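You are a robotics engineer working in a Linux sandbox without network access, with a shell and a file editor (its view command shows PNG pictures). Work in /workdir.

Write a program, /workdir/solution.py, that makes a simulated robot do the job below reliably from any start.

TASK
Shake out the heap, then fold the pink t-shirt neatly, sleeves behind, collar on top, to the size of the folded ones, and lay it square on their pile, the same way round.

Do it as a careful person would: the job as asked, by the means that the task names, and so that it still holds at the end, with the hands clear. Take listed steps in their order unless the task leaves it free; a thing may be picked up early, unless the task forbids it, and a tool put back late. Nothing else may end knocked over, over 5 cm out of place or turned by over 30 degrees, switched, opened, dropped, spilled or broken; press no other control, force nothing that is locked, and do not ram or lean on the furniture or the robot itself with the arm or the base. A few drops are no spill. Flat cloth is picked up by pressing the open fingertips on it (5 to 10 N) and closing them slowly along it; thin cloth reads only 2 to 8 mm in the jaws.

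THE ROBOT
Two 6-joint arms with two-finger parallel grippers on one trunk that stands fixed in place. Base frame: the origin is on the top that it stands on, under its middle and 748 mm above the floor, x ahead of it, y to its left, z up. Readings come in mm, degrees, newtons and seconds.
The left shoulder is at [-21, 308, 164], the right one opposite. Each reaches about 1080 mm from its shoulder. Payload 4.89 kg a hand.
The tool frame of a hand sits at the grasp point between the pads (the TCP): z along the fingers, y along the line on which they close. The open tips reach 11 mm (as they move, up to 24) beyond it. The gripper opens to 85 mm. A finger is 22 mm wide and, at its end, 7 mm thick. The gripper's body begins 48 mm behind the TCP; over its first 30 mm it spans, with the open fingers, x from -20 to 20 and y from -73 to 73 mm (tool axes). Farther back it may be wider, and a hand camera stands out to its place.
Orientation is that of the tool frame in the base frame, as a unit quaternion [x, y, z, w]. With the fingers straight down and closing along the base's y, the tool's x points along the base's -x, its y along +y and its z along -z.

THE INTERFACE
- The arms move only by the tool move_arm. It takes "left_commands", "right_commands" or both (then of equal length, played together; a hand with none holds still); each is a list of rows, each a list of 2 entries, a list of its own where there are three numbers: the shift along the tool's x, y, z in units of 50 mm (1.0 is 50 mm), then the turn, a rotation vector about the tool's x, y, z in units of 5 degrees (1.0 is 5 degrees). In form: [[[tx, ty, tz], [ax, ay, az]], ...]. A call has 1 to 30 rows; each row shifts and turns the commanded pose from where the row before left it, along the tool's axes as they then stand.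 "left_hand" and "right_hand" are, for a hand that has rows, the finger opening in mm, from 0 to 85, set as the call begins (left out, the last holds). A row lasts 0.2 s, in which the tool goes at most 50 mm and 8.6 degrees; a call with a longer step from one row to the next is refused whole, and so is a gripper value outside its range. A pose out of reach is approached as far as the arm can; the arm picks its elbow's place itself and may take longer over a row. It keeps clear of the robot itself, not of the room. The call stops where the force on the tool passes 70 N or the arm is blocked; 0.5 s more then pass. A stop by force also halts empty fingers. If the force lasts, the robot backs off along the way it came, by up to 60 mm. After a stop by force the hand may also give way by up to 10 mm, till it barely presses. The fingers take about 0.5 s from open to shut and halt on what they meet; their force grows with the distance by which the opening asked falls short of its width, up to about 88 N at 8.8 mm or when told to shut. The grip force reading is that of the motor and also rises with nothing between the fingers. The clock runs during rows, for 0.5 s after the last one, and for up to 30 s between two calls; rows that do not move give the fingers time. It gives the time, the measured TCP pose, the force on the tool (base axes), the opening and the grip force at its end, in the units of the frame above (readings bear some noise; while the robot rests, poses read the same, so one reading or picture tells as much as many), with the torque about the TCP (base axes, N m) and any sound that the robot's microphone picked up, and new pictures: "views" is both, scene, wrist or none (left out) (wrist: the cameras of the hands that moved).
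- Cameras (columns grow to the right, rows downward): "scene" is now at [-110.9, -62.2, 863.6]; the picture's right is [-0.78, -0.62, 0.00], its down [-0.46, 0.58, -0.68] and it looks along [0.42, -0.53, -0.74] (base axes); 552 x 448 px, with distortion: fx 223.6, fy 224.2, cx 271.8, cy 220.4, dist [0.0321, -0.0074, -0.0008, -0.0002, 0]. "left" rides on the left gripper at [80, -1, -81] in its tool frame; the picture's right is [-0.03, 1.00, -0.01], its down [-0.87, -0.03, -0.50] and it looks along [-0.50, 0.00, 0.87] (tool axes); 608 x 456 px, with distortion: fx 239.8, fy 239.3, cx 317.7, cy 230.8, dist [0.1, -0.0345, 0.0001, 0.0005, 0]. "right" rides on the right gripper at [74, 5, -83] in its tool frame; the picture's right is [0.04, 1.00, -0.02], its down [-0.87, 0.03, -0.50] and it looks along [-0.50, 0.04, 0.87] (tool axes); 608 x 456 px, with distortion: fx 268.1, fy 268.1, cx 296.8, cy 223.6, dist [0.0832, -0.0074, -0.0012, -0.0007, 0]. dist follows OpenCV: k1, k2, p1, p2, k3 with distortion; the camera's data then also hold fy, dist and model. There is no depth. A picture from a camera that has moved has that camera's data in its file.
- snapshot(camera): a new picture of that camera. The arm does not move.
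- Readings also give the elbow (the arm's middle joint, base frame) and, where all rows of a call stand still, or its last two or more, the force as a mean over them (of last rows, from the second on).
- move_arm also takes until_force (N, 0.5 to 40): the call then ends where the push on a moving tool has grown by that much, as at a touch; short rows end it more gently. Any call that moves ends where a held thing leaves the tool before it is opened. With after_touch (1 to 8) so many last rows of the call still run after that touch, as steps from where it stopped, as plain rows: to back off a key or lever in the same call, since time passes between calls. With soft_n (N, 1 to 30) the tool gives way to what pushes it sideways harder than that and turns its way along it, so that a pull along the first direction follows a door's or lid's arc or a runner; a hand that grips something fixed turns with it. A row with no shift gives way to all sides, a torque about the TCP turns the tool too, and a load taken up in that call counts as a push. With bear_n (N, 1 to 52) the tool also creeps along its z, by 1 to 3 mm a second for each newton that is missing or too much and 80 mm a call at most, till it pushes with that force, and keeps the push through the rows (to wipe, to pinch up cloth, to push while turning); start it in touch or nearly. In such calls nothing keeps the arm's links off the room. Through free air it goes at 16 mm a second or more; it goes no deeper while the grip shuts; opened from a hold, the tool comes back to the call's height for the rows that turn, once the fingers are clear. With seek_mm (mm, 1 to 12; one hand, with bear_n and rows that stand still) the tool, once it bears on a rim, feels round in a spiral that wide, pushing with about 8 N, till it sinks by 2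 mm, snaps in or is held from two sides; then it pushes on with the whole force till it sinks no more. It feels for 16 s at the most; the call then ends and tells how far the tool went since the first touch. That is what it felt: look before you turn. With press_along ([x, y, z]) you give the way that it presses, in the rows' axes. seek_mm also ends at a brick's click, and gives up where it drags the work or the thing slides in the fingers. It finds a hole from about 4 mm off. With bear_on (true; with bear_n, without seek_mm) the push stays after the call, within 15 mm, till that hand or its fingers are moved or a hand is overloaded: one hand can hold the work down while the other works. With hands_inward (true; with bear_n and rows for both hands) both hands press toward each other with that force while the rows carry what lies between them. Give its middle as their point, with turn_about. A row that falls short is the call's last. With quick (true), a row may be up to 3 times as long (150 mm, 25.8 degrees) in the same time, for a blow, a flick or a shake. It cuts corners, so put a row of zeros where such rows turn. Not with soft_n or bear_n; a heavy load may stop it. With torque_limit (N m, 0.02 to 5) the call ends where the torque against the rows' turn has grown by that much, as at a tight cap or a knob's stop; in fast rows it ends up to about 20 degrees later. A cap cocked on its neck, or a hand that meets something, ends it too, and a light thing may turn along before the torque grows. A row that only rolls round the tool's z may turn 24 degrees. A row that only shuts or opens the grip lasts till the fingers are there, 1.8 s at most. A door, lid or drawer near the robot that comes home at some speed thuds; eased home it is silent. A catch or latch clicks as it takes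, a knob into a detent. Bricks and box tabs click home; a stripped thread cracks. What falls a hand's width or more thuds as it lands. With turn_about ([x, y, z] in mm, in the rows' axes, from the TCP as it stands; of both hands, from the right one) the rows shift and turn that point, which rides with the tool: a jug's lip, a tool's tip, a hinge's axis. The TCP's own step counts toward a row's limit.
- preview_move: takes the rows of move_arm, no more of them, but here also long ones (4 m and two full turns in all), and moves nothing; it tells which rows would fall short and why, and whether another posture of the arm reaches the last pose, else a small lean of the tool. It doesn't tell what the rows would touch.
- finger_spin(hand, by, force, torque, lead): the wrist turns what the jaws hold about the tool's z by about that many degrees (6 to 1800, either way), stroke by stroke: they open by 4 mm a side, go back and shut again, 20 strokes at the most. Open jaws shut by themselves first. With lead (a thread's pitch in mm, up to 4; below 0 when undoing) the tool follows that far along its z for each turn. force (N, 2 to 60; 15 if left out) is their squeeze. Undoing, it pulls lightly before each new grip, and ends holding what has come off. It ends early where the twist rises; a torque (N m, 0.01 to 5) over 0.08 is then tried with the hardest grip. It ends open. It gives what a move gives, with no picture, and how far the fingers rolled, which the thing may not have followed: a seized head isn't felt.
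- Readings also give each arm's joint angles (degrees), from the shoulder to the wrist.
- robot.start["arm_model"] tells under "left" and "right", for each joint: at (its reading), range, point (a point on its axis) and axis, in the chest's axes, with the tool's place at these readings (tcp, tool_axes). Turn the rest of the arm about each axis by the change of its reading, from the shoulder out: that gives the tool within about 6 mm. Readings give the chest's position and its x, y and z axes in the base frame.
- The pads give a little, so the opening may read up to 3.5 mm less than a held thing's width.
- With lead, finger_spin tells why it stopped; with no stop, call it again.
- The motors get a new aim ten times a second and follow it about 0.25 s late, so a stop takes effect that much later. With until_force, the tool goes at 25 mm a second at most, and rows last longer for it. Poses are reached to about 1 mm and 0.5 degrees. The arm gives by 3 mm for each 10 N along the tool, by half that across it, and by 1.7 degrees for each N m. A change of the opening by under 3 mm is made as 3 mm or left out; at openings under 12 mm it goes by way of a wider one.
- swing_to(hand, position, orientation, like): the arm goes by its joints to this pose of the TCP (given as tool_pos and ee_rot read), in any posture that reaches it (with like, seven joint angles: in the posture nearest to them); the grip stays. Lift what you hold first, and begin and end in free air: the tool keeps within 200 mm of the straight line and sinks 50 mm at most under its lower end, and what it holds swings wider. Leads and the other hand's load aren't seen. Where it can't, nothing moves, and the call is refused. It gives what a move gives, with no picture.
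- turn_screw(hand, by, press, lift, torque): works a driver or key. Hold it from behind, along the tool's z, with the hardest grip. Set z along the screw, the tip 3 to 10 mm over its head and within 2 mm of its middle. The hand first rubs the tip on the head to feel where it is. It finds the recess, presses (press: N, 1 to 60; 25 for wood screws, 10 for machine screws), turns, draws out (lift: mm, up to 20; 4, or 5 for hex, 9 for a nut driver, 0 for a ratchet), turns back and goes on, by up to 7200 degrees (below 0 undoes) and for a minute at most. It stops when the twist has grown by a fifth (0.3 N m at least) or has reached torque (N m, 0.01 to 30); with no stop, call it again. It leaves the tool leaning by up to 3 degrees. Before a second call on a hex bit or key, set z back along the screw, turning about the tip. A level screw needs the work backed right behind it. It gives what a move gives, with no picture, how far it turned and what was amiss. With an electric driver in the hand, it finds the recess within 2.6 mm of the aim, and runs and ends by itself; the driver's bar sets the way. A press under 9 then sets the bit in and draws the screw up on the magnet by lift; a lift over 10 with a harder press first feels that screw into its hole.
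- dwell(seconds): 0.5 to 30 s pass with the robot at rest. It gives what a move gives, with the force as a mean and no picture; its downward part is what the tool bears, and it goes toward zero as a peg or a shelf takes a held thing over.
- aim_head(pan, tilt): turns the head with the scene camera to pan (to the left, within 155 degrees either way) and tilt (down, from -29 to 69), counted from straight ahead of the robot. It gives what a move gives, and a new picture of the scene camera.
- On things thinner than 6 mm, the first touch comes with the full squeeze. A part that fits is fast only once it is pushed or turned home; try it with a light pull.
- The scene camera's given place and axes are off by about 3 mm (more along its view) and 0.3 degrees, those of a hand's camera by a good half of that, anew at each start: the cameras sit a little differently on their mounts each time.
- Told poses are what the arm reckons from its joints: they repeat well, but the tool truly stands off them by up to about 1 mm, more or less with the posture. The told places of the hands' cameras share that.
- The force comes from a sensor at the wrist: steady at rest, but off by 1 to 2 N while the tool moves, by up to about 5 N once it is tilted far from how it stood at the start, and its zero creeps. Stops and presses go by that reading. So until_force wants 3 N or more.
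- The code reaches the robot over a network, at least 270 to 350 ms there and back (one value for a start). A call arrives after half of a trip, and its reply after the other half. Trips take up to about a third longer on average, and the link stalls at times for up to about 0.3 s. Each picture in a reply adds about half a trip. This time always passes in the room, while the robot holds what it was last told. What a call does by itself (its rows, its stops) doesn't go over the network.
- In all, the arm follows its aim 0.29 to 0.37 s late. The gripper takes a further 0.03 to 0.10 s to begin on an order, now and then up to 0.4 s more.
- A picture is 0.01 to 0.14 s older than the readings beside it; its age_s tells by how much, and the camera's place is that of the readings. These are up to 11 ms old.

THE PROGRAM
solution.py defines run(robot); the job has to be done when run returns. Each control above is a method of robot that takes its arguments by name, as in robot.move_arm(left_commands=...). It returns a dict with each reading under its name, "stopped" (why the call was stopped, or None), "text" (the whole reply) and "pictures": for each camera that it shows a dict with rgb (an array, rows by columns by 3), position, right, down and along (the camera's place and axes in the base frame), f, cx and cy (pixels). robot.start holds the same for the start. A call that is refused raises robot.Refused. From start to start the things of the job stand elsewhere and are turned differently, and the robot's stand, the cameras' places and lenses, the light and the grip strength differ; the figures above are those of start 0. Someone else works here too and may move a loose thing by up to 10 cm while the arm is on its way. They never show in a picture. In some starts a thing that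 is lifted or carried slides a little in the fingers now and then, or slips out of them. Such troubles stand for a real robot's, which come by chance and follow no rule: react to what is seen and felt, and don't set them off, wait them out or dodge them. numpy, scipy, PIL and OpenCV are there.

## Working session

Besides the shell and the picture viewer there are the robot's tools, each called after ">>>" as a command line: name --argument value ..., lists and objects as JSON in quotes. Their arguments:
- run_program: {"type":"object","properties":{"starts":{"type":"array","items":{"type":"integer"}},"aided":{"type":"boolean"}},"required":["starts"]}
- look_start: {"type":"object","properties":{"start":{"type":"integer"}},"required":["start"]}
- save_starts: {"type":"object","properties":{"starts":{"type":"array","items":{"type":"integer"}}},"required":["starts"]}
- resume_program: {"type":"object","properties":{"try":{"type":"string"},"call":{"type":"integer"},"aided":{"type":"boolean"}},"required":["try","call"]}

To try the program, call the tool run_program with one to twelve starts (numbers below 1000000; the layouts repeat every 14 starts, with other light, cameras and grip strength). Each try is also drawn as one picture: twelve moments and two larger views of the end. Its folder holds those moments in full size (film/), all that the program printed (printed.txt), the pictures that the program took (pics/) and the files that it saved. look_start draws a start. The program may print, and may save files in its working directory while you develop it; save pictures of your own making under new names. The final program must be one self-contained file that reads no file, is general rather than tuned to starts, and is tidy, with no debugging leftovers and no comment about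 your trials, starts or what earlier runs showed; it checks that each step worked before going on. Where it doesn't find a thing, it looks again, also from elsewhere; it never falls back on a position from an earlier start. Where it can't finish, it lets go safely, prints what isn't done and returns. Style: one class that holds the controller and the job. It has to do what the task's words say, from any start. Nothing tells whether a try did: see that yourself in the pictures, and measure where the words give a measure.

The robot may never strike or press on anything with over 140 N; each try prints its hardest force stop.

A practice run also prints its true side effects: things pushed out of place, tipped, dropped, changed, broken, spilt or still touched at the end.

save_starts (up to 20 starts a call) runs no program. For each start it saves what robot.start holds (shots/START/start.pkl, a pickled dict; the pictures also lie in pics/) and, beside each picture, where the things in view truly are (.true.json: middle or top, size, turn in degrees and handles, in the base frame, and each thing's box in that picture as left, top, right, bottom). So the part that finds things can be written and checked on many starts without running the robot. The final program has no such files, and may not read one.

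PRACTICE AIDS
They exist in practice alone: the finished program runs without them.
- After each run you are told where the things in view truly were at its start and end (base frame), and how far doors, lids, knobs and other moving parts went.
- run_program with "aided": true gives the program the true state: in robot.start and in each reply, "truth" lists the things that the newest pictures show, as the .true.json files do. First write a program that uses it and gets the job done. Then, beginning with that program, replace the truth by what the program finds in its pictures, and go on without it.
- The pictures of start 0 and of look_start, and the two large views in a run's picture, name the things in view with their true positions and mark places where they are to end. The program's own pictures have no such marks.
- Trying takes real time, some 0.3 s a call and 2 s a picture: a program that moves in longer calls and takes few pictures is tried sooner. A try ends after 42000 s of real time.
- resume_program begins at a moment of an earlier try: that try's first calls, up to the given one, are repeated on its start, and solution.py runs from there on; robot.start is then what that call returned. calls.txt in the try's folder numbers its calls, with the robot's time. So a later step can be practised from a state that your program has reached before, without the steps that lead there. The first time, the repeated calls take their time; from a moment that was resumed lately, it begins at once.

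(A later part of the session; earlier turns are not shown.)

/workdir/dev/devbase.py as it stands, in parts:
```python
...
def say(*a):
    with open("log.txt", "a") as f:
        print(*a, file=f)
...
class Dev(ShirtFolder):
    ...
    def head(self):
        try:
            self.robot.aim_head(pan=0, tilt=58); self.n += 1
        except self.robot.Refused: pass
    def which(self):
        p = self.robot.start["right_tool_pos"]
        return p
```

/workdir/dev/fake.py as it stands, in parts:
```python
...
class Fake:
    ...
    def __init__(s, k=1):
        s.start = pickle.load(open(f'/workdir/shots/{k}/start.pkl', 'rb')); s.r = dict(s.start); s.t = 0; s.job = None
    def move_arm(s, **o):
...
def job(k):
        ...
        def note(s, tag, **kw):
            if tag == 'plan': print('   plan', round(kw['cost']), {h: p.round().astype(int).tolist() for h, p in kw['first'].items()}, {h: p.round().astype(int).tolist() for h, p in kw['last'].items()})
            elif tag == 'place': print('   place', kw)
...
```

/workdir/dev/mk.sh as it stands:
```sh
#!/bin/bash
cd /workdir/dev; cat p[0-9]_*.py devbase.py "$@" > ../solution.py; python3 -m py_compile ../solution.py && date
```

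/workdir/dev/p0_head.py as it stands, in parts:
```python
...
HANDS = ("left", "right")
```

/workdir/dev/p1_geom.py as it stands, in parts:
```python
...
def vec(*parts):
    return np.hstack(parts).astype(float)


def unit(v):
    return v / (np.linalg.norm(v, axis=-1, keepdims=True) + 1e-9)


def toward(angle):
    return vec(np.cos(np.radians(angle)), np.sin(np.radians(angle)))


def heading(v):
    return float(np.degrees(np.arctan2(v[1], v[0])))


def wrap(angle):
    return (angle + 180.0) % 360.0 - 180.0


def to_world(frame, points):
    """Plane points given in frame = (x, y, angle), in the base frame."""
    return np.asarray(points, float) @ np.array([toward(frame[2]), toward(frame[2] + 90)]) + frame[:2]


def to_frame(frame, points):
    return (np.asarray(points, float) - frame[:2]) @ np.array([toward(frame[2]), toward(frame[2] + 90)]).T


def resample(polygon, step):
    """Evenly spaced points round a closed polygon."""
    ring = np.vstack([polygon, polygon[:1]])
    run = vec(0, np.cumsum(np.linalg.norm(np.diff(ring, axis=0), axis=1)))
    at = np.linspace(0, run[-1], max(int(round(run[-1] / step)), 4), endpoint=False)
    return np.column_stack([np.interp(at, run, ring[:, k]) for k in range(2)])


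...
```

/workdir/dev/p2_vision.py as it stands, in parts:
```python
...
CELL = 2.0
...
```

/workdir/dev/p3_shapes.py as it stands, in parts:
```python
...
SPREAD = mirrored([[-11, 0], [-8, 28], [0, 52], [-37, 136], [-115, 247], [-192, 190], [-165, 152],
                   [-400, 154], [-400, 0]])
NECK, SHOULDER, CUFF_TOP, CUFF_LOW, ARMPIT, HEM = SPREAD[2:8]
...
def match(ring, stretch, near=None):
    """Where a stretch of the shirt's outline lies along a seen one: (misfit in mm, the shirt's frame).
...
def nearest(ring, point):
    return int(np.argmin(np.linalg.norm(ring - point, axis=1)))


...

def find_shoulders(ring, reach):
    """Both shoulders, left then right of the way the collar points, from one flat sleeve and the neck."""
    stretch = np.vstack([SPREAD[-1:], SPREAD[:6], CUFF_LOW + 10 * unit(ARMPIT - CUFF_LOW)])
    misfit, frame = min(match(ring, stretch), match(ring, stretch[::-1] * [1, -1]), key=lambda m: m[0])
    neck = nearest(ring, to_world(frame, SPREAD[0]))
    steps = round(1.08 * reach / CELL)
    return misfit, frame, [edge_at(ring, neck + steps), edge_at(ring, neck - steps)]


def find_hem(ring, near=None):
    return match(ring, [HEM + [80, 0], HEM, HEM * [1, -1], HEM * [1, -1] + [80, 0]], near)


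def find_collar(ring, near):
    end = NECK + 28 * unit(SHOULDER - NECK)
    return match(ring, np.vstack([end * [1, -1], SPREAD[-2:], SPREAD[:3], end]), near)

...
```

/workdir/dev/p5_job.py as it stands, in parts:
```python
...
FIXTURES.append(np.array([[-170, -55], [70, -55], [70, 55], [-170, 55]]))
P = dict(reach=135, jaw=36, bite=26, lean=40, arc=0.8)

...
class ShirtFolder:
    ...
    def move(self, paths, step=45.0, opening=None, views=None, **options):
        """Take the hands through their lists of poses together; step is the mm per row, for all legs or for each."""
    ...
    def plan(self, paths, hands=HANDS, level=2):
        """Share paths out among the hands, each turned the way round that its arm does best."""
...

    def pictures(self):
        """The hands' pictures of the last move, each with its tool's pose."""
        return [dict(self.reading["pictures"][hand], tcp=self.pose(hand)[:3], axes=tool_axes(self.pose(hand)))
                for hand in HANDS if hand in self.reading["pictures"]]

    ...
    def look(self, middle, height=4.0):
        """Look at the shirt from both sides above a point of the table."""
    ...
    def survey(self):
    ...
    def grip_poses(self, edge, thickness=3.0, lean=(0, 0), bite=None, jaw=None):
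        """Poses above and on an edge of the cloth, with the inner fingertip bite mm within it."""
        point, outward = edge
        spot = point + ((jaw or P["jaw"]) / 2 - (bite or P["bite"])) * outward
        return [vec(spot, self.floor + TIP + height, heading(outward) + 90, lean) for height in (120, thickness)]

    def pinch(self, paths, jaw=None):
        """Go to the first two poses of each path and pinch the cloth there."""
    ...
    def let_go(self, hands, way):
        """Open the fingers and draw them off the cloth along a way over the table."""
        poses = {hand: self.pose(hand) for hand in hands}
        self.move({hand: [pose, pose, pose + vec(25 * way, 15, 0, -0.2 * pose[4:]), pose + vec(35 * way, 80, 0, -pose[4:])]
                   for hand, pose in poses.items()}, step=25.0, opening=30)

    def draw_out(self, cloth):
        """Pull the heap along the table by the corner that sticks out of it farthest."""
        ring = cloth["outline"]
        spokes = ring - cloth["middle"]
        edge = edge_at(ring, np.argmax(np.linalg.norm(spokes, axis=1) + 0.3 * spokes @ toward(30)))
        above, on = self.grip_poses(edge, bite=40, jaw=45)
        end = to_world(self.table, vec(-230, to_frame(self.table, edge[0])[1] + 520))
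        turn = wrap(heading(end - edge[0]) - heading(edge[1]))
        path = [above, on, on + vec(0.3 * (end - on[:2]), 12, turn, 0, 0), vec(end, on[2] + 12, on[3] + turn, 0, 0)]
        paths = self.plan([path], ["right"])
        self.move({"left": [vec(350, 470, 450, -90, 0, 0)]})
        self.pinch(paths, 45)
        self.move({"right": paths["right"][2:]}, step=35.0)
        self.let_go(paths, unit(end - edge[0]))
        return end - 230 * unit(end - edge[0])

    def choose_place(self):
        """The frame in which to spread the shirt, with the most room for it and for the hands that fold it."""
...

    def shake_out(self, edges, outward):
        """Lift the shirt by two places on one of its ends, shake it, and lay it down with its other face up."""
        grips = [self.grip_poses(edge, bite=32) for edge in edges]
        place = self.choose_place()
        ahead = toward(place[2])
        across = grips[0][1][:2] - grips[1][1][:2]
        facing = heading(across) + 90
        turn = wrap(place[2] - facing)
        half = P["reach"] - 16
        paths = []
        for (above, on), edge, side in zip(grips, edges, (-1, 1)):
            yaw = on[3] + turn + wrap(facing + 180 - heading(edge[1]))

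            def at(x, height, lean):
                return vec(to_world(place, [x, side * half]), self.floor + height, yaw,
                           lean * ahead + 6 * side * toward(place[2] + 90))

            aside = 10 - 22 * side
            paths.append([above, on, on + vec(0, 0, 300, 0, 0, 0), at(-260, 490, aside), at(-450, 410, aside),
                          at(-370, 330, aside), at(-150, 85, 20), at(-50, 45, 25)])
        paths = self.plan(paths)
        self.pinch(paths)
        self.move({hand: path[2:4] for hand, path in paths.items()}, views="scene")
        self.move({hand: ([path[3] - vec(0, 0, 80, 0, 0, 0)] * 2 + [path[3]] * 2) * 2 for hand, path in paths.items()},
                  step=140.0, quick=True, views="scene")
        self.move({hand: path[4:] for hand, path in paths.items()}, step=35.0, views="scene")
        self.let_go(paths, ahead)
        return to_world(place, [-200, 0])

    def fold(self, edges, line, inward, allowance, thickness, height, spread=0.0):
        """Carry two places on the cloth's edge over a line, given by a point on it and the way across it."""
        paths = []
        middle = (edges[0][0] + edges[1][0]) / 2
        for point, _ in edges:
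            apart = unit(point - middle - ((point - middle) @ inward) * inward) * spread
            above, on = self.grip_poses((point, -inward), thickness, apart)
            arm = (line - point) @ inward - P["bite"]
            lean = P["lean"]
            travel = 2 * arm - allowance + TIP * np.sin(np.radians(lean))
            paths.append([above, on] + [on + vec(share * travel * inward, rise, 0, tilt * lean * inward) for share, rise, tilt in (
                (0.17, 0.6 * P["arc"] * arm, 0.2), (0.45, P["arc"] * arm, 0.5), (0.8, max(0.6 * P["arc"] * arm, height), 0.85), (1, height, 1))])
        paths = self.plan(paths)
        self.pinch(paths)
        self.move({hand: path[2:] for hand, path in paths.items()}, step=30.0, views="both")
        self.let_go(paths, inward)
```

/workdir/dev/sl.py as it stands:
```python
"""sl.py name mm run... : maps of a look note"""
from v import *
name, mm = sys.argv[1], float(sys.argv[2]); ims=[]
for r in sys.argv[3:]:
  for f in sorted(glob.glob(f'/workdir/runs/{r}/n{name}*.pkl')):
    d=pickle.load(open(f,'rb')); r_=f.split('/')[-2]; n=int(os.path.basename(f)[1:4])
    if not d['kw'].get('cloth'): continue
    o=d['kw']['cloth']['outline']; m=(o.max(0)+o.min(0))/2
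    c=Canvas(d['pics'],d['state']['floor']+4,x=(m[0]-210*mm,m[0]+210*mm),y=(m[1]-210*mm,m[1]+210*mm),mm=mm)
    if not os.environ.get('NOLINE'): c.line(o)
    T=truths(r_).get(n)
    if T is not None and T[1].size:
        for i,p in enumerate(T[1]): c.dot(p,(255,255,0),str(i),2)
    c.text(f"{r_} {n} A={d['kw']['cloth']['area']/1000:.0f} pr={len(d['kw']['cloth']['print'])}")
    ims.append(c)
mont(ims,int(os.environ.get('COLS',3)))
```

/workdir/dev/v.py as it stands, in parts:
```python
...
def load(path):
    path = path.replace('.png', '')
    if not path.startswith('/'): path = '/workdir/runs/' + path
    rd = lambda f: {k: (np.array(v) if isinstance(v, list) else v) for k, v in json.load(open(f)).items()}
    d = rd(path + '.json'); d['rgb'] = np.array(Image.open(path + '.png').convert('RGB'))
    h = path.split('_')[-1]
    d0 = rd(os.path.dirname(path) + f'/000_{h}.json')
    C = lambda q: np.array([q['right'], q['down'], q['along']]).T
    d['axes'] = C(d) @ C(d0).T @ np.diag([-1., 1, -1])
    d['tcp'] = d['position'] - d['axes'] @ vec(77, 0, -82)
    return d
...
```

View /workdir/tmp/a.png

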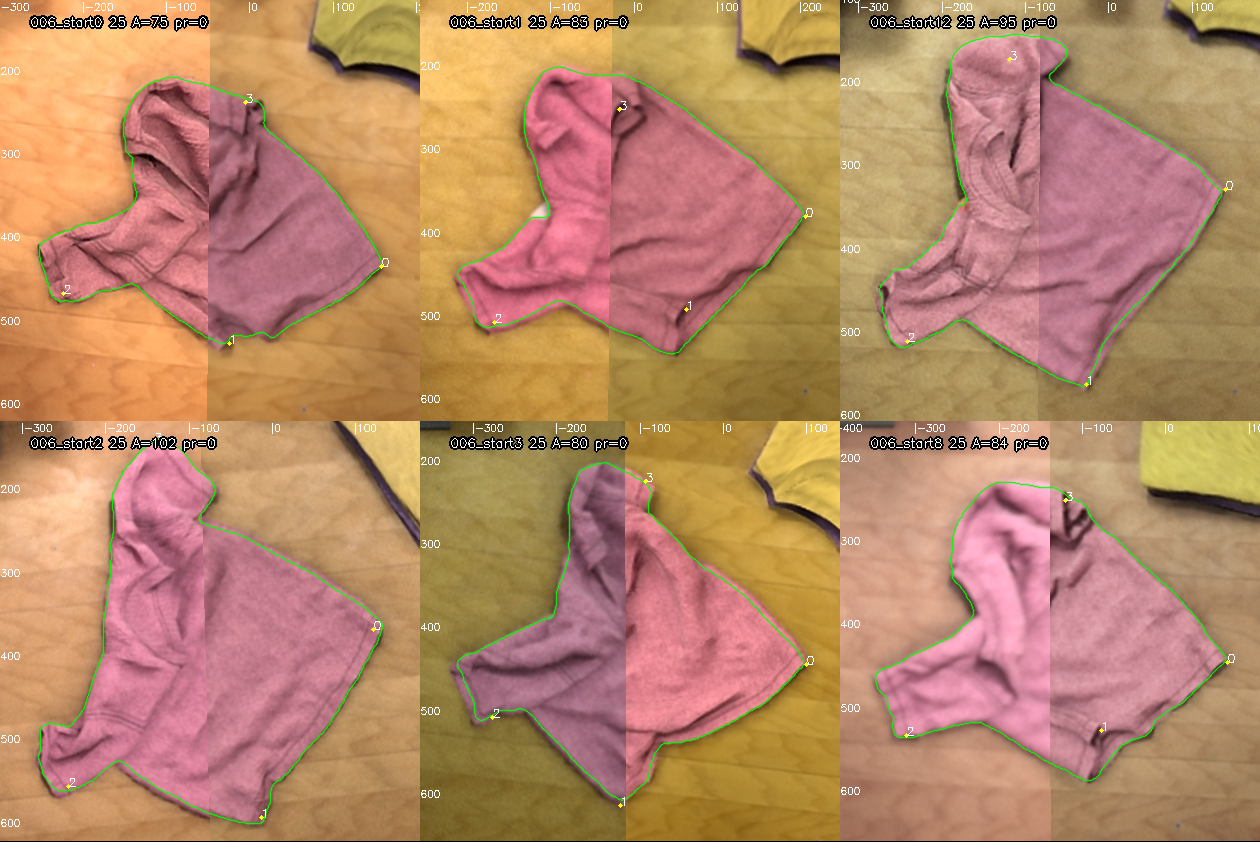

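```bash
cd /workdir/dev && python3 - <<'E'
import pickle
s=open('p3_shapes.py').read()
a=s.index("def find_shoulders"); b=s.index("def find_hem")
s=s[:a]+'''def find_shoulders(ring, reach):
    """The shirt's frame, and on its left and right the outermost place up to reach where the top edge lies flat."""
    stretch = np.vstack([SPREAD[-1:], SPREAD[:6], CUFF_LOW + 10 * unit(ARMPIT - CUFF_LOW)])
    misfit, frame = min(match(ring, stretch), match(ring, stretch[::-1] * [1, -1]),
                        match(ring, np.vstack([SPREAD[-3:], SPREAD[:4]])), key=lambda m: m[0])
    across = np.arange(NECK[1] + 20, reach + 15, 2)
    top = np.column_stack([np.interp(across, SPREAD[2:5, 1], SPREAD[2:5, 0]), across])
    holds = []
    for side in (1, -1):
        astray = cKDTree(ring).query(to_world(frame, top * [1, side]))[0] > 9
        y = across[np.argmax(astray) if astray.any() else -1] - 14
        holds.append(vec(np.interp(y, SPREAD[2:5, 1], SPREAD[2:5, 0]), side * y))
    return misfit, frame, holds


'''+s[b:]
open('p3_shapes.py','w').write(s)
s=open('p5_job.py').read()
a=s.index("    def shake_out"); b=s.index("    def fold(")
s=s[:a]+'''    def shake_out(self, ring, frame, holds, flip):
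        """Lift the shirt by two places on its top edge, shake it, and lay it down; with flip, on its other face."""
        place = self.choose_place()
        ahead, paths = toward(place[2]), []
        turn = wrap(place[2] - frame[2] + 180 * flip)
        for hold in holds:
            slope = np.sign(hold[1]) * P["slope"]
            above, on = self.grip_poses((ring[nearest(ring, to_world(frame, hold))], toward(frame[2] + slope)), bite=P["peg"])
            x, y = (hold - P["peg"] * P["inset"] * toward(slope)) * [1, -1 if flip else 1]

            def at(back, height, lean):
                return vec(to_world(place, [x - back, y]), self.floor + height, on[3] + turn + 2 * slope * flip * P["unslope"],
                           lean * ahead + 6 * np.sign(y) * toward(place[2] + 90))

            aside = 10 - 22 * np.sign(y)
            paths.append([above, on, on + vec(0, 0, 300, 0, 0, 0), at(210, 540 + x, aside), at(400, 450 + x, aside),
                          at(320, 370 + x, aside), at(110, P["low"], P["end"]), at(0, 36, P["end"])])
        paths = self.plan(paths)
        self.pinch(paths)
        self.move({hand: path[2:4] for hand, path in paths.items()}, views="both")
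        self.move({hand: ([path[3] - vec(0, 0, 80, 0, 0, 0)] * 2 + [path[3]] * 2) * 2 for hand, path in paths.items()},
                  step=140.0, quick=True, views="scene")
        self.move({hand: path[4:] for hand, path in paths.items()}, step=35.0, views="both")
        self.let_go(paths, ahead)
        return to_world(place, [-200, 0])

'''+s[b:]
s=s.replace("""        turn = wrap(heading(end - edge[0]) - heading(edge[1]))
        path = [above, on, on + vec(0.3 * (end - on[:2]), 12, turn, 0, 0), vec(end, on[2] + 12, on[3] + turn, 0, 0)]
""","""        path = [above, on] + [on + vec(share * (end - on[:2]), rise, P["turn"], 0, 0) for share, rise in ((0.3, P["lift"]), (0.88, P["lift"]), (1, 14))]
""")
s=s.replace("arc=0.8)","arc=0.8, slope=0, unslope=-1, peg=26, inset=0.5, low=85, end=20, turn=-90, lift=70)")
open('p5_job.py','w').write(s)
tab={k:[round(v) for h in ('left','right') for v in pickle.load(open(f'/workdir/shots/{k}/start.pkl','rb'))['pictures'][h]['position']] for k in range(20)}
s=open('devbase.py').read()
s=s[:s.index("    def which")]+f"""    def which(self):
        tab = {tab}
        p = np.hstack([self.robot.start["pictures"][h]["position"] for h in HANDS])
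        return min(tab, key=lambda k: np.abs(p - tab[k]).sum())
"""
open('devbase.py','w').write(s)
E
cat > x2.py <<'E'
def run(robot):
    j = Dev(robot)
    k = j.which()
    P.update({0: dict(turn=-90, lift=70, reach=135, peg=20, end=20),
              1: dict(turn=-90, lift=70, reach=135, peg=30, end=0, slope=25),
              2: dict(turn=-90, lift=120, reach=165, peg=20, end=20),
              3: dict(turn=0, lift=70, reach=110, peg=20, end=0),
              4: dict(turn=-135, lift=100, reach=190, peg=20, end=0),
              5: dict(turn=-45, lift=40, reach=135, peg=20, end=0, slope=25),
              7: dict(turn=-45, lift=120, reach=150, peg=14, end=20),
              8: dict(turn=0, lift=130, reach=110, peg=30, end=20),
              9: dict(turn=-90, lift=30, reach=165, peg=30, end=20, slope=25, unslope=0),
              12: dict(turn=-135, lift=60, reach=135, peg=14, end=-15),
              13: dict(turn=-45, lift=70, reach=80, peg=20, end=10),
              15: dict(turn=-90, lift=170, reach=150, peg=20, end=35)}[k])
    say(k, P)
    j.head()
    try:
        heap = j.survey()
        cloth = j.look(heap["middle"])
        cloth = j.look(j.draw_out(cloth))
        for flip in (True, False):
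            misfit, frame, holds = find_shoulders(cloth["outline"], P["reach"])
            j.note("shoulders", misfit=misfit, frame=frame, holds=holds)
            if misfit > 6: break
            cloth = j.look(j.shake_out(cloth["outline"], frame, holds, flip))
    except Exception:
        say(traceback.format_exc())
E
cat > dry.py <<'E'
from fake import *
for k in map(int, sys.argv[1:]):
    print('start', k)
    j, heap = job(k)
    j.pink_in = lambda *a: heap
    j.pictures = lambda: []
    j.look(heap['middle']); m = j.draw_out(heap); j.look(m)
    ring = note(f'006_start{k}', '016_look')['kw']['cloth']['outline']
    mis, fr, holds = find_shoulders(ring, 135); print(mis, fr, holds)
    j.look(j.shake_out(ring, fr, holds, True))
    ring = resample(to_world(j.choose_place(), SPREAD), 2)
    mis, fr, holds = find_shoulders(ring, 165); print(mis, fr, holds)
    j.look(j.shake_out(ring, fr, holds, False))
E
python3 dry.py 1 3 2>&1 | cut -c1-200 | head -40
```

```text
start 1
   plan 0 {'right': [470, -286, 22, 92, 0, 0]} {'right': [469, 235, 36, 2, 0, 0]}
2.141557295318399 [361.5 110.6 147.9] [array([-36.1, 134. ]), array([ -3.5, -60. ])]
   place {'frame': array([ 320. , -220. , -110.8]), 'room': np.float64(5.0)}
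   plan 93 {'right': [330, -27, 22, 58, 0, 0], 'left': [403, 153, 22, 58, 0, 0]} {'right': [212, -127, 32, -21, -3, -17], 'left': [382, -226, 32, -21, -1, -21]}
   WARN shake_out 0 7 
   WARN look 0 0 
   place {'frame': array([ 320. , -220. , -110.8]), 'room': np.float64(5.0)}
0.1340222535466066 [ 320.1 -220.1 -110.7] [array([-56.7, 164. ]), array([ -56.7, -164. ])]
   place {'frame': array([ 320. , -220. , -110.8]), 'room': np.float64(5.0)}
   plan 75 {'right': [497, -217, 22, -21, 0, 0], 'left': [189, -101, 22, -21, 0, 0]} {'right': [498, -213, 32, -21, -1, -21], 'left': [191, -97, 32, -21, -13, -17]}
start 3
   plan 0 {'right': [495, -356, 22, 89, 0, 0]} {'right': [533, 165, 36, -1, 0, 0]}
2.6561348131774802 [419.2  33.4 143.7] [array([-36.1, 134. ]), array([ -22.9, -104. ])]
   place {'frame': array([ 310. , -290. , -120.8]), 'room': np.float64(13.41161377631505)}
   plan 84 {'right': [378, -102, 22, 54, 0, 0], 'left': [509, 98, 22, 54, 0, 0]} {'right': [220, -179, 32, -31, 5, -14], 'left': [418, -312, 32, -31, -5, -20]}
   WARN look 0 10 
   place {'frame': array([ 310. , -290. , -120.8]), 'room': np.float64(13.41161377631505)}
0.13402225354662217 [ 310.1 -290.2 -120.7] [array([-56.7, 164. ]), array([ -56.7, -164. ])]
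   place {'frame': array([ 310. , -290. , -120.8]), 'room': np.float64(13.41161377631505)}
   plan 124 {'left': [485, -318, 22, -31, 0, 0], 'right': [202, -150, 22, 149, 0, 0]} {'left': [487, -314, 32, -31, 2, -13], 'right': [205, -146, 32, 149, -8, -7]}
```

```bash
cd /workdir/dev && python3 - <<'E'
s=open('p3_shapes.py').read()
a=s.index("    across = np.arange(NECK[1] + 20"); b=s.index("    return misfit, frame, holds")
s=s[:a]+'''    holds = []
    for side in (1, -1):
        first = nearest(ring, to_world(frame, NECK * [1, side]))
        x, y = (to_frame(frame, ring[(first + side * np.arange(120)) % len(ring)]) * [1, side]).T
        astray = (np.abs(x - np.interp(y, SPREAD[2:5, 1], SPREAD[2:5, 0])) > 18) | (np.gradient(x) > 0.2 * CELL)
        astray |= (y > reach + 12) | (np.gradient(y) < 0.4 * CELL)
        astray[:11], astray[-1] = False, True
        k = np.argmax(astray) - 7
        holds.append(vec(x[k], side * y[k]))
'''+s[b:]
open('p3_shapes.py','w').write(s)
s=open('p5_job.py').read()
s=s.replace("ring[nearest(ring, to_world(frame, hold))]","to_world(frame, hold)").replace("def shake_out(self, ring, frame","def shake_out(self, frame")
open('p5_job.py','w').write(s)
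E
sed -i 's/shake_out(ring, /shake_out(/; s/shake_out(cloth\["outline"\], /shake_out(/' dry.py x2.py; python3 dry.py 1 2 3 8 12 2>&1 | cut -c1-200 | grep -v "place\|plan" | head -40; ./mk.sh x2.py
```

```text
start 1
2.141557295318399 [361.5 110.6 147.9] [array([-39.3, 135.1]), array([-24.8, -76.6])]
0.1340222535466066 [ 320.1 -220.1 -110.7] [array([-58., 166.]), array([ -58.5, -166.2])]
start 2
2.489761654897492 [344.7 167.9 155.4] [array([-38. , 135.2]), array([-22.7, -81.9])]
0.13402225354658054 [ 350.2 -270.1 -107.2] [array([-58., 166.]), array([ -58.5, -166.2])]
start 3
2.6561348131774802 [419.2  33.4 143.7] [array([-39.8, 135.1]), array([-22.7, -90.8])]
   WARN look 0 4 
0.13402225354662217 [ 310.1 -290.2 -120.7] [array([-58., 166.]), array([ -58.5, -166.2])]
start 8
2.6715493243439177 [ 332.2 -140.8  158.2] [array([-34.4, 134.8]), array([ -37. , -134.7])]
   WARN let_go 500 57 ('left', array([ 483.8, -359.7,   47. ,  -23. ,   -1.8,   -8.6]), None)
   WARN look 29 47 ('left', array([ 479.9, -368.9,  146. ,  -23. ,   -0. ,   -0. ]), array([53.4, 70.1,  8.2, 78.3, 90. , 30.4]))
0.13402225354659306 [ 350.1 -330.1 -112.9] [array([-58., 166.]), array([ -58.5, -166.2])]
   WARN let_go 500 94 ('left', array([ 516.9, -361.7,  112. ,  -23. ,   -0. ,   -0. ]), None)
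   WARN look 500 39 ('left', array([ 516.9, -361.7,  146. ,  -23. ,   -0. ,   -0. ]), None)
start 12
2.2204834089940433 [318.8  17.8 141.3] [array([-39.3, 135.1]), array([-25.6, -83.2])]
0.13402225354660882 [ 310.2 -280.1 -104.2] [array([-58., 166.]), array([ -58.5, -166.2])]
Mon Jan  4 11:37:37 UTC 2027
```

```bash
cd /workdir/dev && python3 - <<'E'
s=open('p3_shapes.py').read()
s=s.replace("""    misfit, frame = min(match(ring, stretch), match(ring, stretch[::-1] * [1, -1]),
                        match(ring, np.vstack([SPREAD[-3:], SPREAD[:4]])), key=lambda m: m[0])
""","""    misfit, frame = match(ring, np.vstack([SPREAD[-3:], SPREAD[:4]]))
    misfit, frame = min(match(ring, stretch), match(ring, stretch[::-1] * [1, -1]), (2 * misfit, frame), key=lambda m: m[0])
""")
open('p3_shapes.py','w').write(s)
E
python3 dry.py 8 2>&1 | cut -c1-200 | grep -v "place\|plan" | head -3; ./mk.sh x2.py
```

```text
start 8
2.7146185084439685 [389.7 -46.5 138.3] [array([-35.9, 134.5]), array([-15.7, -64.2])]
   WARN shake_out 0 -2 
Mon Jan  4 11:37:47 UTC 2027
```

>>> run_program --starts '[0,1,2,3,4,5,7,8,9,12,13,15]' --aided true

```text
start 0: the program ran to its end; ended at 88 s after 25 calls; force stops 0; side effects: none; picture: runs/007_start0/film.png
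truly, at the start (base frame, mm): pink t-shirt middle [313.0, -429.0, 23.0], its own corners (two of the hem, then the upper outer ends) [[319.0, -508.0, -7.0], [309.0, -435.0, -7.0], [410.0, -377.0, -7.0], [237.0, -485.0, -7.0]], the middle of its top edge [334.0, -344.0, -3.0], 20% lying open
truly, at the end (base frame, mm): pink t-shirt middle [384.0, -98.0, 0.0], its own corners (two of the hem, then the upper outer ends) [[463.0, 123.0, -7.0], [568.0, -74.0, -7.0], [527.0, -212.0, -5.0], [162.0, -26.0, -7.0]], the middle of its top edge [322.0, -200.0, -7.0], 65% lying open

start 1: the program ran to its end; ended at 93 s after 25 calls; force stops 0; side effects: none; picture: runs/007_start1/film.png
truly, at the start (base frame, mm): pink t-shirt middle [371.0, -324.0, 28.0], its own corners (two of the hem, then the upper outer ends) [[369.0, -403.0, -2.0], [366.0, -330.0, -2.0], [473.0, -282.0, -3.0], [289.0, -372.0, -3.0]], the middle of its top edge [400.0, -242.0, 1.0], 21% lying open
truly, at the end (base frame, mm): pink t-shirt middle [371.0, -81.0, 9.0], its own corners (two of the hem, then the upper outer ends) [[433.0, 133.0, -2.0], [545.0, -41.0, -2.0], [483.0, -142.0, 36.0], [269.0, -42.0, 31.0]], the middle of its top edge [337.0, -186.0, 0.0], 55% lying open

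start 2: the program ran to its end; ended at 117 s after 34 calls; force stops 0; side effects: none; picture: runs/007_start2/film.png
truly, at the start (base frame, mm): pink t-shirt middle [406.0, -269.0, 28.0], its own corners (two of the hem, then the upper outer ends) [[429.0, -345.0, -2.0], [404.0, -276.0, -2.0], [491.0, -198.0, -3.0], [344.0, -340.0, -3.0]], the middle of its top edge [409.0, -182.0, 1.0], 21% lying open
truly, at the end (base frame, mm): pink t-shirt middle [392.0, -134.0, 6.0], its own corners (two of the hem, then the upper outer ends) [[470.0, 56.0, -2.0], [484.0, -64.0, -2.0], [502.0, -228.0, -3.0], [168.0, -89.0, 14.0]], the middle of its top edge [346.0, -254.0, -2.0], 61% lying open

start 3: the program ran to its end; ended at 86 s after 25 calls; force stops 0; side effects: none; picture: runs/007_start3/film.png
truly, at the start (base frame, mm): pink t-shirt middle [396.0, -392.0, 25.0], its own corners (two of the hem, then the upper outer ends) [[393.0, -472.0, -5.0], [391.0, -399.0, -5.0], [498.0, -352.0, -6.0], [314.0, -440.0, -6.0]], the middle of its top edge [426.0, -311.0, -2.0], 20% lying open
truly, at the end (base frame, mm): pink t-shirt middle [404.0, -166.0, 2.0], its own corners (two of the hem, then the upper outer ends) [[498.0, 43.0, -3.0], [530.0, -126.0, -5.0], [535.0, -291.0, -1.0], [245.0, -100.0, -2.0]], the middle of its top edge [333.0, -263.0, -2.0], 63% lying open

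start 4: the program ran to its end; ended at 90 s after 27 calls; force stops 1, the hardest at 74 N; side effects: none; picture: runs/007_start4/film.png
truly, at the start (base frame, mm): pink t-shirt middle [305.0, -340.0, 32.0], its own corners (two of the hem, then the upper outer ends) [[322.0, -417.0, 1.0], [302.0, -347.0, 1.0], [394.0, -274.0, 1.0], [238.0, -407.0, 1.0]], the middle of its top edge [313.0, -253.0, 5.0], 21% lying open
truly, at the end (base frame, mm): pink t-shirt middle [349.0, -79.0, 9.0], its own corners (two of the hem, then the upper outer ends) [[296.0, 151.0, 3.0], [463.0, 60.0, 1.0], [466.0, -199.0, 1.0], [120.0, -125.0, 12.0]], the middle of its top edge [352.0, -193.0, 18.0], 70% lying open; folded yellow t-shirt middle [101.0, 213.0, 30.0]; folded purple t-shirt middle [106.0, 207.0, 10.0]

start 5: the program ran to its end; ended at 82 s after 25 calls; force stops 0; side effects: none; picture: runs/007_start5/film.png
truly, at the start (base frame, mm): pink t-shirt middle [375.0, -337.0, 30.0], its own corners (two of the hem, then the upper outer ends) [[378.0, -416.0, -1.0], [372.0, -344.0, -1.0], [475.0, -290.0, -1.0], [297.0, -390.0, -1.0]], the middle of its top edge [400.0, -254.0, 3.0], 21% lying open
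truly, at the end (base frame, mm): pink t-shirt middle [374.0, -105.0, 11.0], its own corners (two of the hem, then the upper outer ends) [[481.0, 73.0, 0.0], [536.0, -90.0, 0.0], [480.0, -212.0, 7.0], [217.0, -54.0, -1.0]], the middle of its top edge [309.0, -90.0, 19.0], 52% lying open

start 7: the program ran to its end; ended at 80 s after 25 calls; force stops 0; side effects: none; picture: runs/007_start7/film.png
truly, at the start (base frame, mm): pink t-shirt middle [423.0, -299.0, 26.0], its own corners (two of the hem, then the upper outer ends) [[422.0, -379.0, -5.0], [419.0, -306.0, -5.0], [524.0, -256.0, -5.0], [343.0, -349.0, -5.0]], the middle of its top edge [450.0, -217.0, -1.0], 21% lying open
truly, at the end (base frame, mm): pink t-shirt middle [380.0, -68.0, 1.0], its own corners (two of the hem, then the upper outer ends) [[336.0, 178.0, -5.0], [544.0, 81.0, -5.0], [515.0, -153.0, -5.0], [179.0, -81.0, -5.0]], the middle of its top edge [338.0, -250.0, -4.0], 77% lying open

start 8: the program ran to its end; ended at 88 s after 25 calls; force stops 0; side effects: none; picture: runs/007_start8/film.png
truly, at the start (base frame, mm): pink t-shirt middle [303.0, -522.0, 27.0], its own corners (two of the hem, then the upper outer ends) [[319.0, -599.0, -4.0], [301.0, -529.0, -4.0], [394.0, -459.0, -4.0], [235.0, -587.0, -4.0]], the middle of its top edge [314.0, -435.0, 0.0], 20% lying open
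truly, at the end (base frame, mm): pink t-shirt middle [409.0, -209.0, 6.0], its own corners (two of the hem, then the upper outer ends) [[488.0, -22.0, -3.0], [576.0, -189.0, -4.0], [571.0, -331.0, 5.0], [217.0, -141.0, -4.0]], the middle of its top edge [356.0, -314.0, 0.0], 63% lying open

start 9: the program ran to its end; ended at 82 s after 25 calls; force stops 0; side effects: none; picture: runs/007_start9/film.png
truly, at the start (base frame, mm): pink t-shirt middle [326.0, -348.0, 22.0], its own corners (two of the hem, then the upper outer ends) [[357.0, -421.0, -8.0], [325.0, -355.0, -8.0], [402.0, -268.0, -9.0], [272.0, -426.0, -9.0]], the middle of its top edge [318.0, -261.0, -5.0], 21% lying open
truly, at the end (base frame, mm): pink t-shirt middle [374.0, -96.0, 0.0], its own corners (two of the hem, then the upper outer ends) [[436.0, 83.0, -8.0], [480.0, -32.0, -4.0], [538.0, -189.0, 5.0], [141.0, -74.0, -7.0]], the middle of its top edge [363.0, -151.0, 20.0], 52% lying open

start 12: the program ran to its end; ended at 119 s after 35 calls; force stops 0; side effects: none; picture: runs/007_start12/film.png
truly, at the start (base frame, mm): pink t-shirt middle [273.0, -410.0, 22.0], its own corners (two of the hem, then the upper outer ends) [[268.0, -489.0, -8.0], [269.0, -417.0, -8.0], [377.0, -373.0, -8.0], [190.0, -455.0, -8.0]], the middle of its top edge [306.0, -330.0, -4.0], 21% lying open
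truly, at the end (base frame, mm): pink t-shirt middle [424.0, -43.0, 6.0], its own corners (two of the hem, then the upper outer ends) [[486.0, -202.0, -7.0], [305.0, -236.0, -8.0], [326.0, 56.0, -7.0], [536.0, 9.0, -8.0]], the middle of its top edge [439.0, 103.0, 10.0], 51% lying open

start 13: the program ran to its end; ended at 84 s after 25 calls; force stops 0; side effects: none; picture: runs/007_start13/film.png
truly, at the start (base frame, mm): pink t-shirt middle [283.0, -414.0, 28.0], its own corners (two of the hem, then the upper outer ends) [[312.0, -488.0, -2.0], [282.0, -421.0, -2.0], [361.0, -336.0, -2.0], [227.0, -490.0, -2.0]], the middle of its top edge [278.0, -327.0, 2.0], 21% lying open; folded yellow t-shirt middle [192.0, 204.0, 26.0]
truly, at the end (base frame, mm): pink t-shirt middle [398.0, -101.0, 5.0], its own corners (two of the hem, then the upper outer ends) [[407.0, 88.0, 6.0], [534.0, 11.0, 0.0], [511.0, -200.0, 15.0], [188.0, -67.0, 6.0]], the middle of its top edge [329.0, -261.0, 2.0], 70% lying open

start 15: the program ran to its end; ended at 51 s after 16 calls; force stops 0; side effects: none; picture: runs/007_start15/film.png
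truly, at the start (base frame, mm): pink t-shirt middle [371.0, -324.0, 28.0], its own corners (two of the hem, then the upper outer ends) [[369.0, -403.0, -2.0], [366.0, -330.0, -2.0], [473.0, -282.0, -3.0], [289.0, -372.0, -3.0]], the middle of its top edge [400.0, -242.0, 1.0], 21% lying open
truly, at the end (base frame, mm): pink t-shirt middle [432.0, 58.0, 14.0], its own corners (two of the hem, then the upper outer ends) [[479.0, -100.0, 2.0], [448.0, -4.0, -2.0], [459.0, 268.0, 14.0], [316.0, -116.0, 0.0]], the middle of its top edge [423.0, 115.0, -2.0], 35% lying open
```

```bash
cd /workdir/dev && NOLINE=1 python3 sl.py 016_look 1.2 '007_*' && cp ../tmp/a.png ../tmp/b.png && NOLINE=1 python3 sl.py 025_look 1.2 '007_*'; grep "shoulders" ../runs/007_*/log.txt | cut -c8-200; grep -A3 STOP ../runs/007_start4/log.txt | cut -c1-250;  grep "NOTE 25 plan" ../runs/007_start4/log.txt | cut -c1-300
```

```text
/007_start0/log.txt:NOTE 16 shoulders {'misfit': 2.6, 'frame': [342.0, 31.0, 149.0], 'holds': [[-38.0, 135.0], [-44.0, -126.0]]}
/007_start0/log.txt:NOTE 25 shoulders {'misfit': 7.95, 'frame': [324.0, -222.0, -112.0], 'holds': [[-26.0, 106.0], [-29.0, -134.0]]}
/007_start1/log.txt:NOTE 16 shoulders {'misfit': 2.23, 'frame': [346.0, 112.0, 150.0], 'holds': [[-40.0, 135.0], [-34.0, -96.0]]}
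/007_start1/log.txt:NOTE 25 shoulders {'misfit': 8.69, 'frame': [203.0, -22.0, 149.0], 'holds': [[-21.0, 40.0], [-43.0, -135.0]]}
/007_start12/log.txt:NOTE 17 shoulders {'misfit': 2.23, 'frame': [293.0, 34.0, 149.0], 'holds': [[-40.0, 135.0], [-31.0, -94.0]]}
/007_start12/log.txt:NOTE 26 shoulders {'misfit': 5.19, 'frame': [500.0, 50.0, 40.0], 'holds': [[-39.0, 135.0], [-26.0, -10.0]]}
/007_start13/log.txt:NOTE 16 shoulders {'misfit': 2.34, 'frame': [357.0, 68.0, 147.0], 'holds': [[-17.0, 80.0], [-18.0, -83.0]]}
/007_start13/log.txt:NOTE 25 shoulders {'misfit': 9.92, 'frame': [315.0, -290.0, -124.0], 'holds': [[-21.0, 55.0], [-10.0, -79.0]]}
/007_start15/log.txt:NOTE 16 shoulders {'misfit': 7.77, 'frame': [385.0, 123.0, 141.0], 'holds': [[-45.0, 152.0], [23.0, -55.0]]}
/007_start2/log.txt:NOTE 16 shoulders {'misfit': 2.23, 'frame': [333.0, 199.0, 160.0], 'holds': [[-56.0, 166.0], [-37.0, -118.0]]}
/007_start2/log.txt:NOTE 25 shoulders {'misfit': 4.95, 'frame': [375.0, -247.0, -95.0], 'holds': [[1.0, 76.0], [-55.0, -165.0]]}
/007_start3/log.txt:NOTE 16 shoulders {'misfit': 2.62, 'frame': [398.0, 30.0, 150.0], 'holds': [[-31.0, 111.0], [-40.0, -109.0]]}
/007_start3/log.txt:NOTE 25 shoulders {'misfit': 8.49, 'frame': [281.0, -70.0, 143.0], 'holds': [[27.0, 83.0], [-32.0, -111.0]]}
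/007_start4/log.txt:NOTE 17 shoulders {'misfit': 2.68, 'frame': [320.0, 148.0, 150.0], 'holds': [[-74.0, 193.0], [-34.0, -99.0]]}
/007_start4/log.txt:NOTE 26 shoulders {'misfit': 4.62, 'frame': [504.0, 41.0, 38.0], 'holds': [[-78.0, 194.0], [-42.0, -29.0]]}
/007_start5/log.txt:NOTE 16 shoulders {'misfit': 2.36, 'frame': [360.0, 144.0, 150.0], 'holds': [[-40.0, 135.0], [-29.0, -102.0]]}
/007_start5/log.txt:NOTE 25 shoulders {'misfit': 11.19, 'frame': [238.0, -12.0, 133.0], 'holds': [[-24.0, 99.0], [-37.0, -134.0]]}
/007_start7/log.txt:NOTE 16 shoulders {'misfit': 2.39, 'frame': [365.0, 112.0, 154.0], 'holds': [[-46.0, 151.0], [-16.0, -87.0]]}
/007_start7/log.txt:NOTE 25 shoulders {'misfit': 8.51, 'frame': [320.0, -262.0, -109.0], 'holds': [[-37.0, 112.0], [-43.0, -152.0]]}
/007_start8/log.txt:NOTE 16 shoulders {'misfit': 2.95, 'frame': [374.0, -60.0, 143.0], 'holds': [[-28.0, 110.0], [-32.0, -101.0]]}
/007_start8/log.txt:NOTE 25 shoulders {'misfit': 9.69, 'frame': [450.0, 9.0, 57.0], 'holds': [[-36.0, 12.0], [-31.0, -114.0]]}
/007_start9/log.txt:NOTE 16 shoulders {'misfit': 2.33, 'frame': [334.0, 148.0, 150.0], 'holds': [[-56.0, 166.0], [-34.0, -91.0]]}
/007_start9/log.txt:NOTE 25 shoulders {'misfit': 10.84, 'frame': [506.0, -137.0, -8.0], 'holds': [[-19.0, 57.0], [1.0, -37.0]]}
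[27 t=89.4 real=730] rows=12 {'views': 'wrist'} STOP stopped in row 9 (right hand): the force on the tool passed its limit at 74 N (the readings are from after the stop) (hand on the other arm); the commanded pose is now the measured one
     left [439, 24, 258, -72, 0, 4] F [-0.4, 0.0, 0.0] gap 84.7 0.1 j [30, 5, 0, 99, 106, 86, -41]
     right [349, -30, 263, 107, 2, -2] F [0.1, 0.5, 0.5] gap 85.2 0.0 j [36, -2, 0, 105, 102, 87, -72]
     TEXT right hand out of reach, approached as far as the arm can: row 8 (row 8: the arm would meet the other arm; short by 38.0 mm and 3.0 degrees)
```

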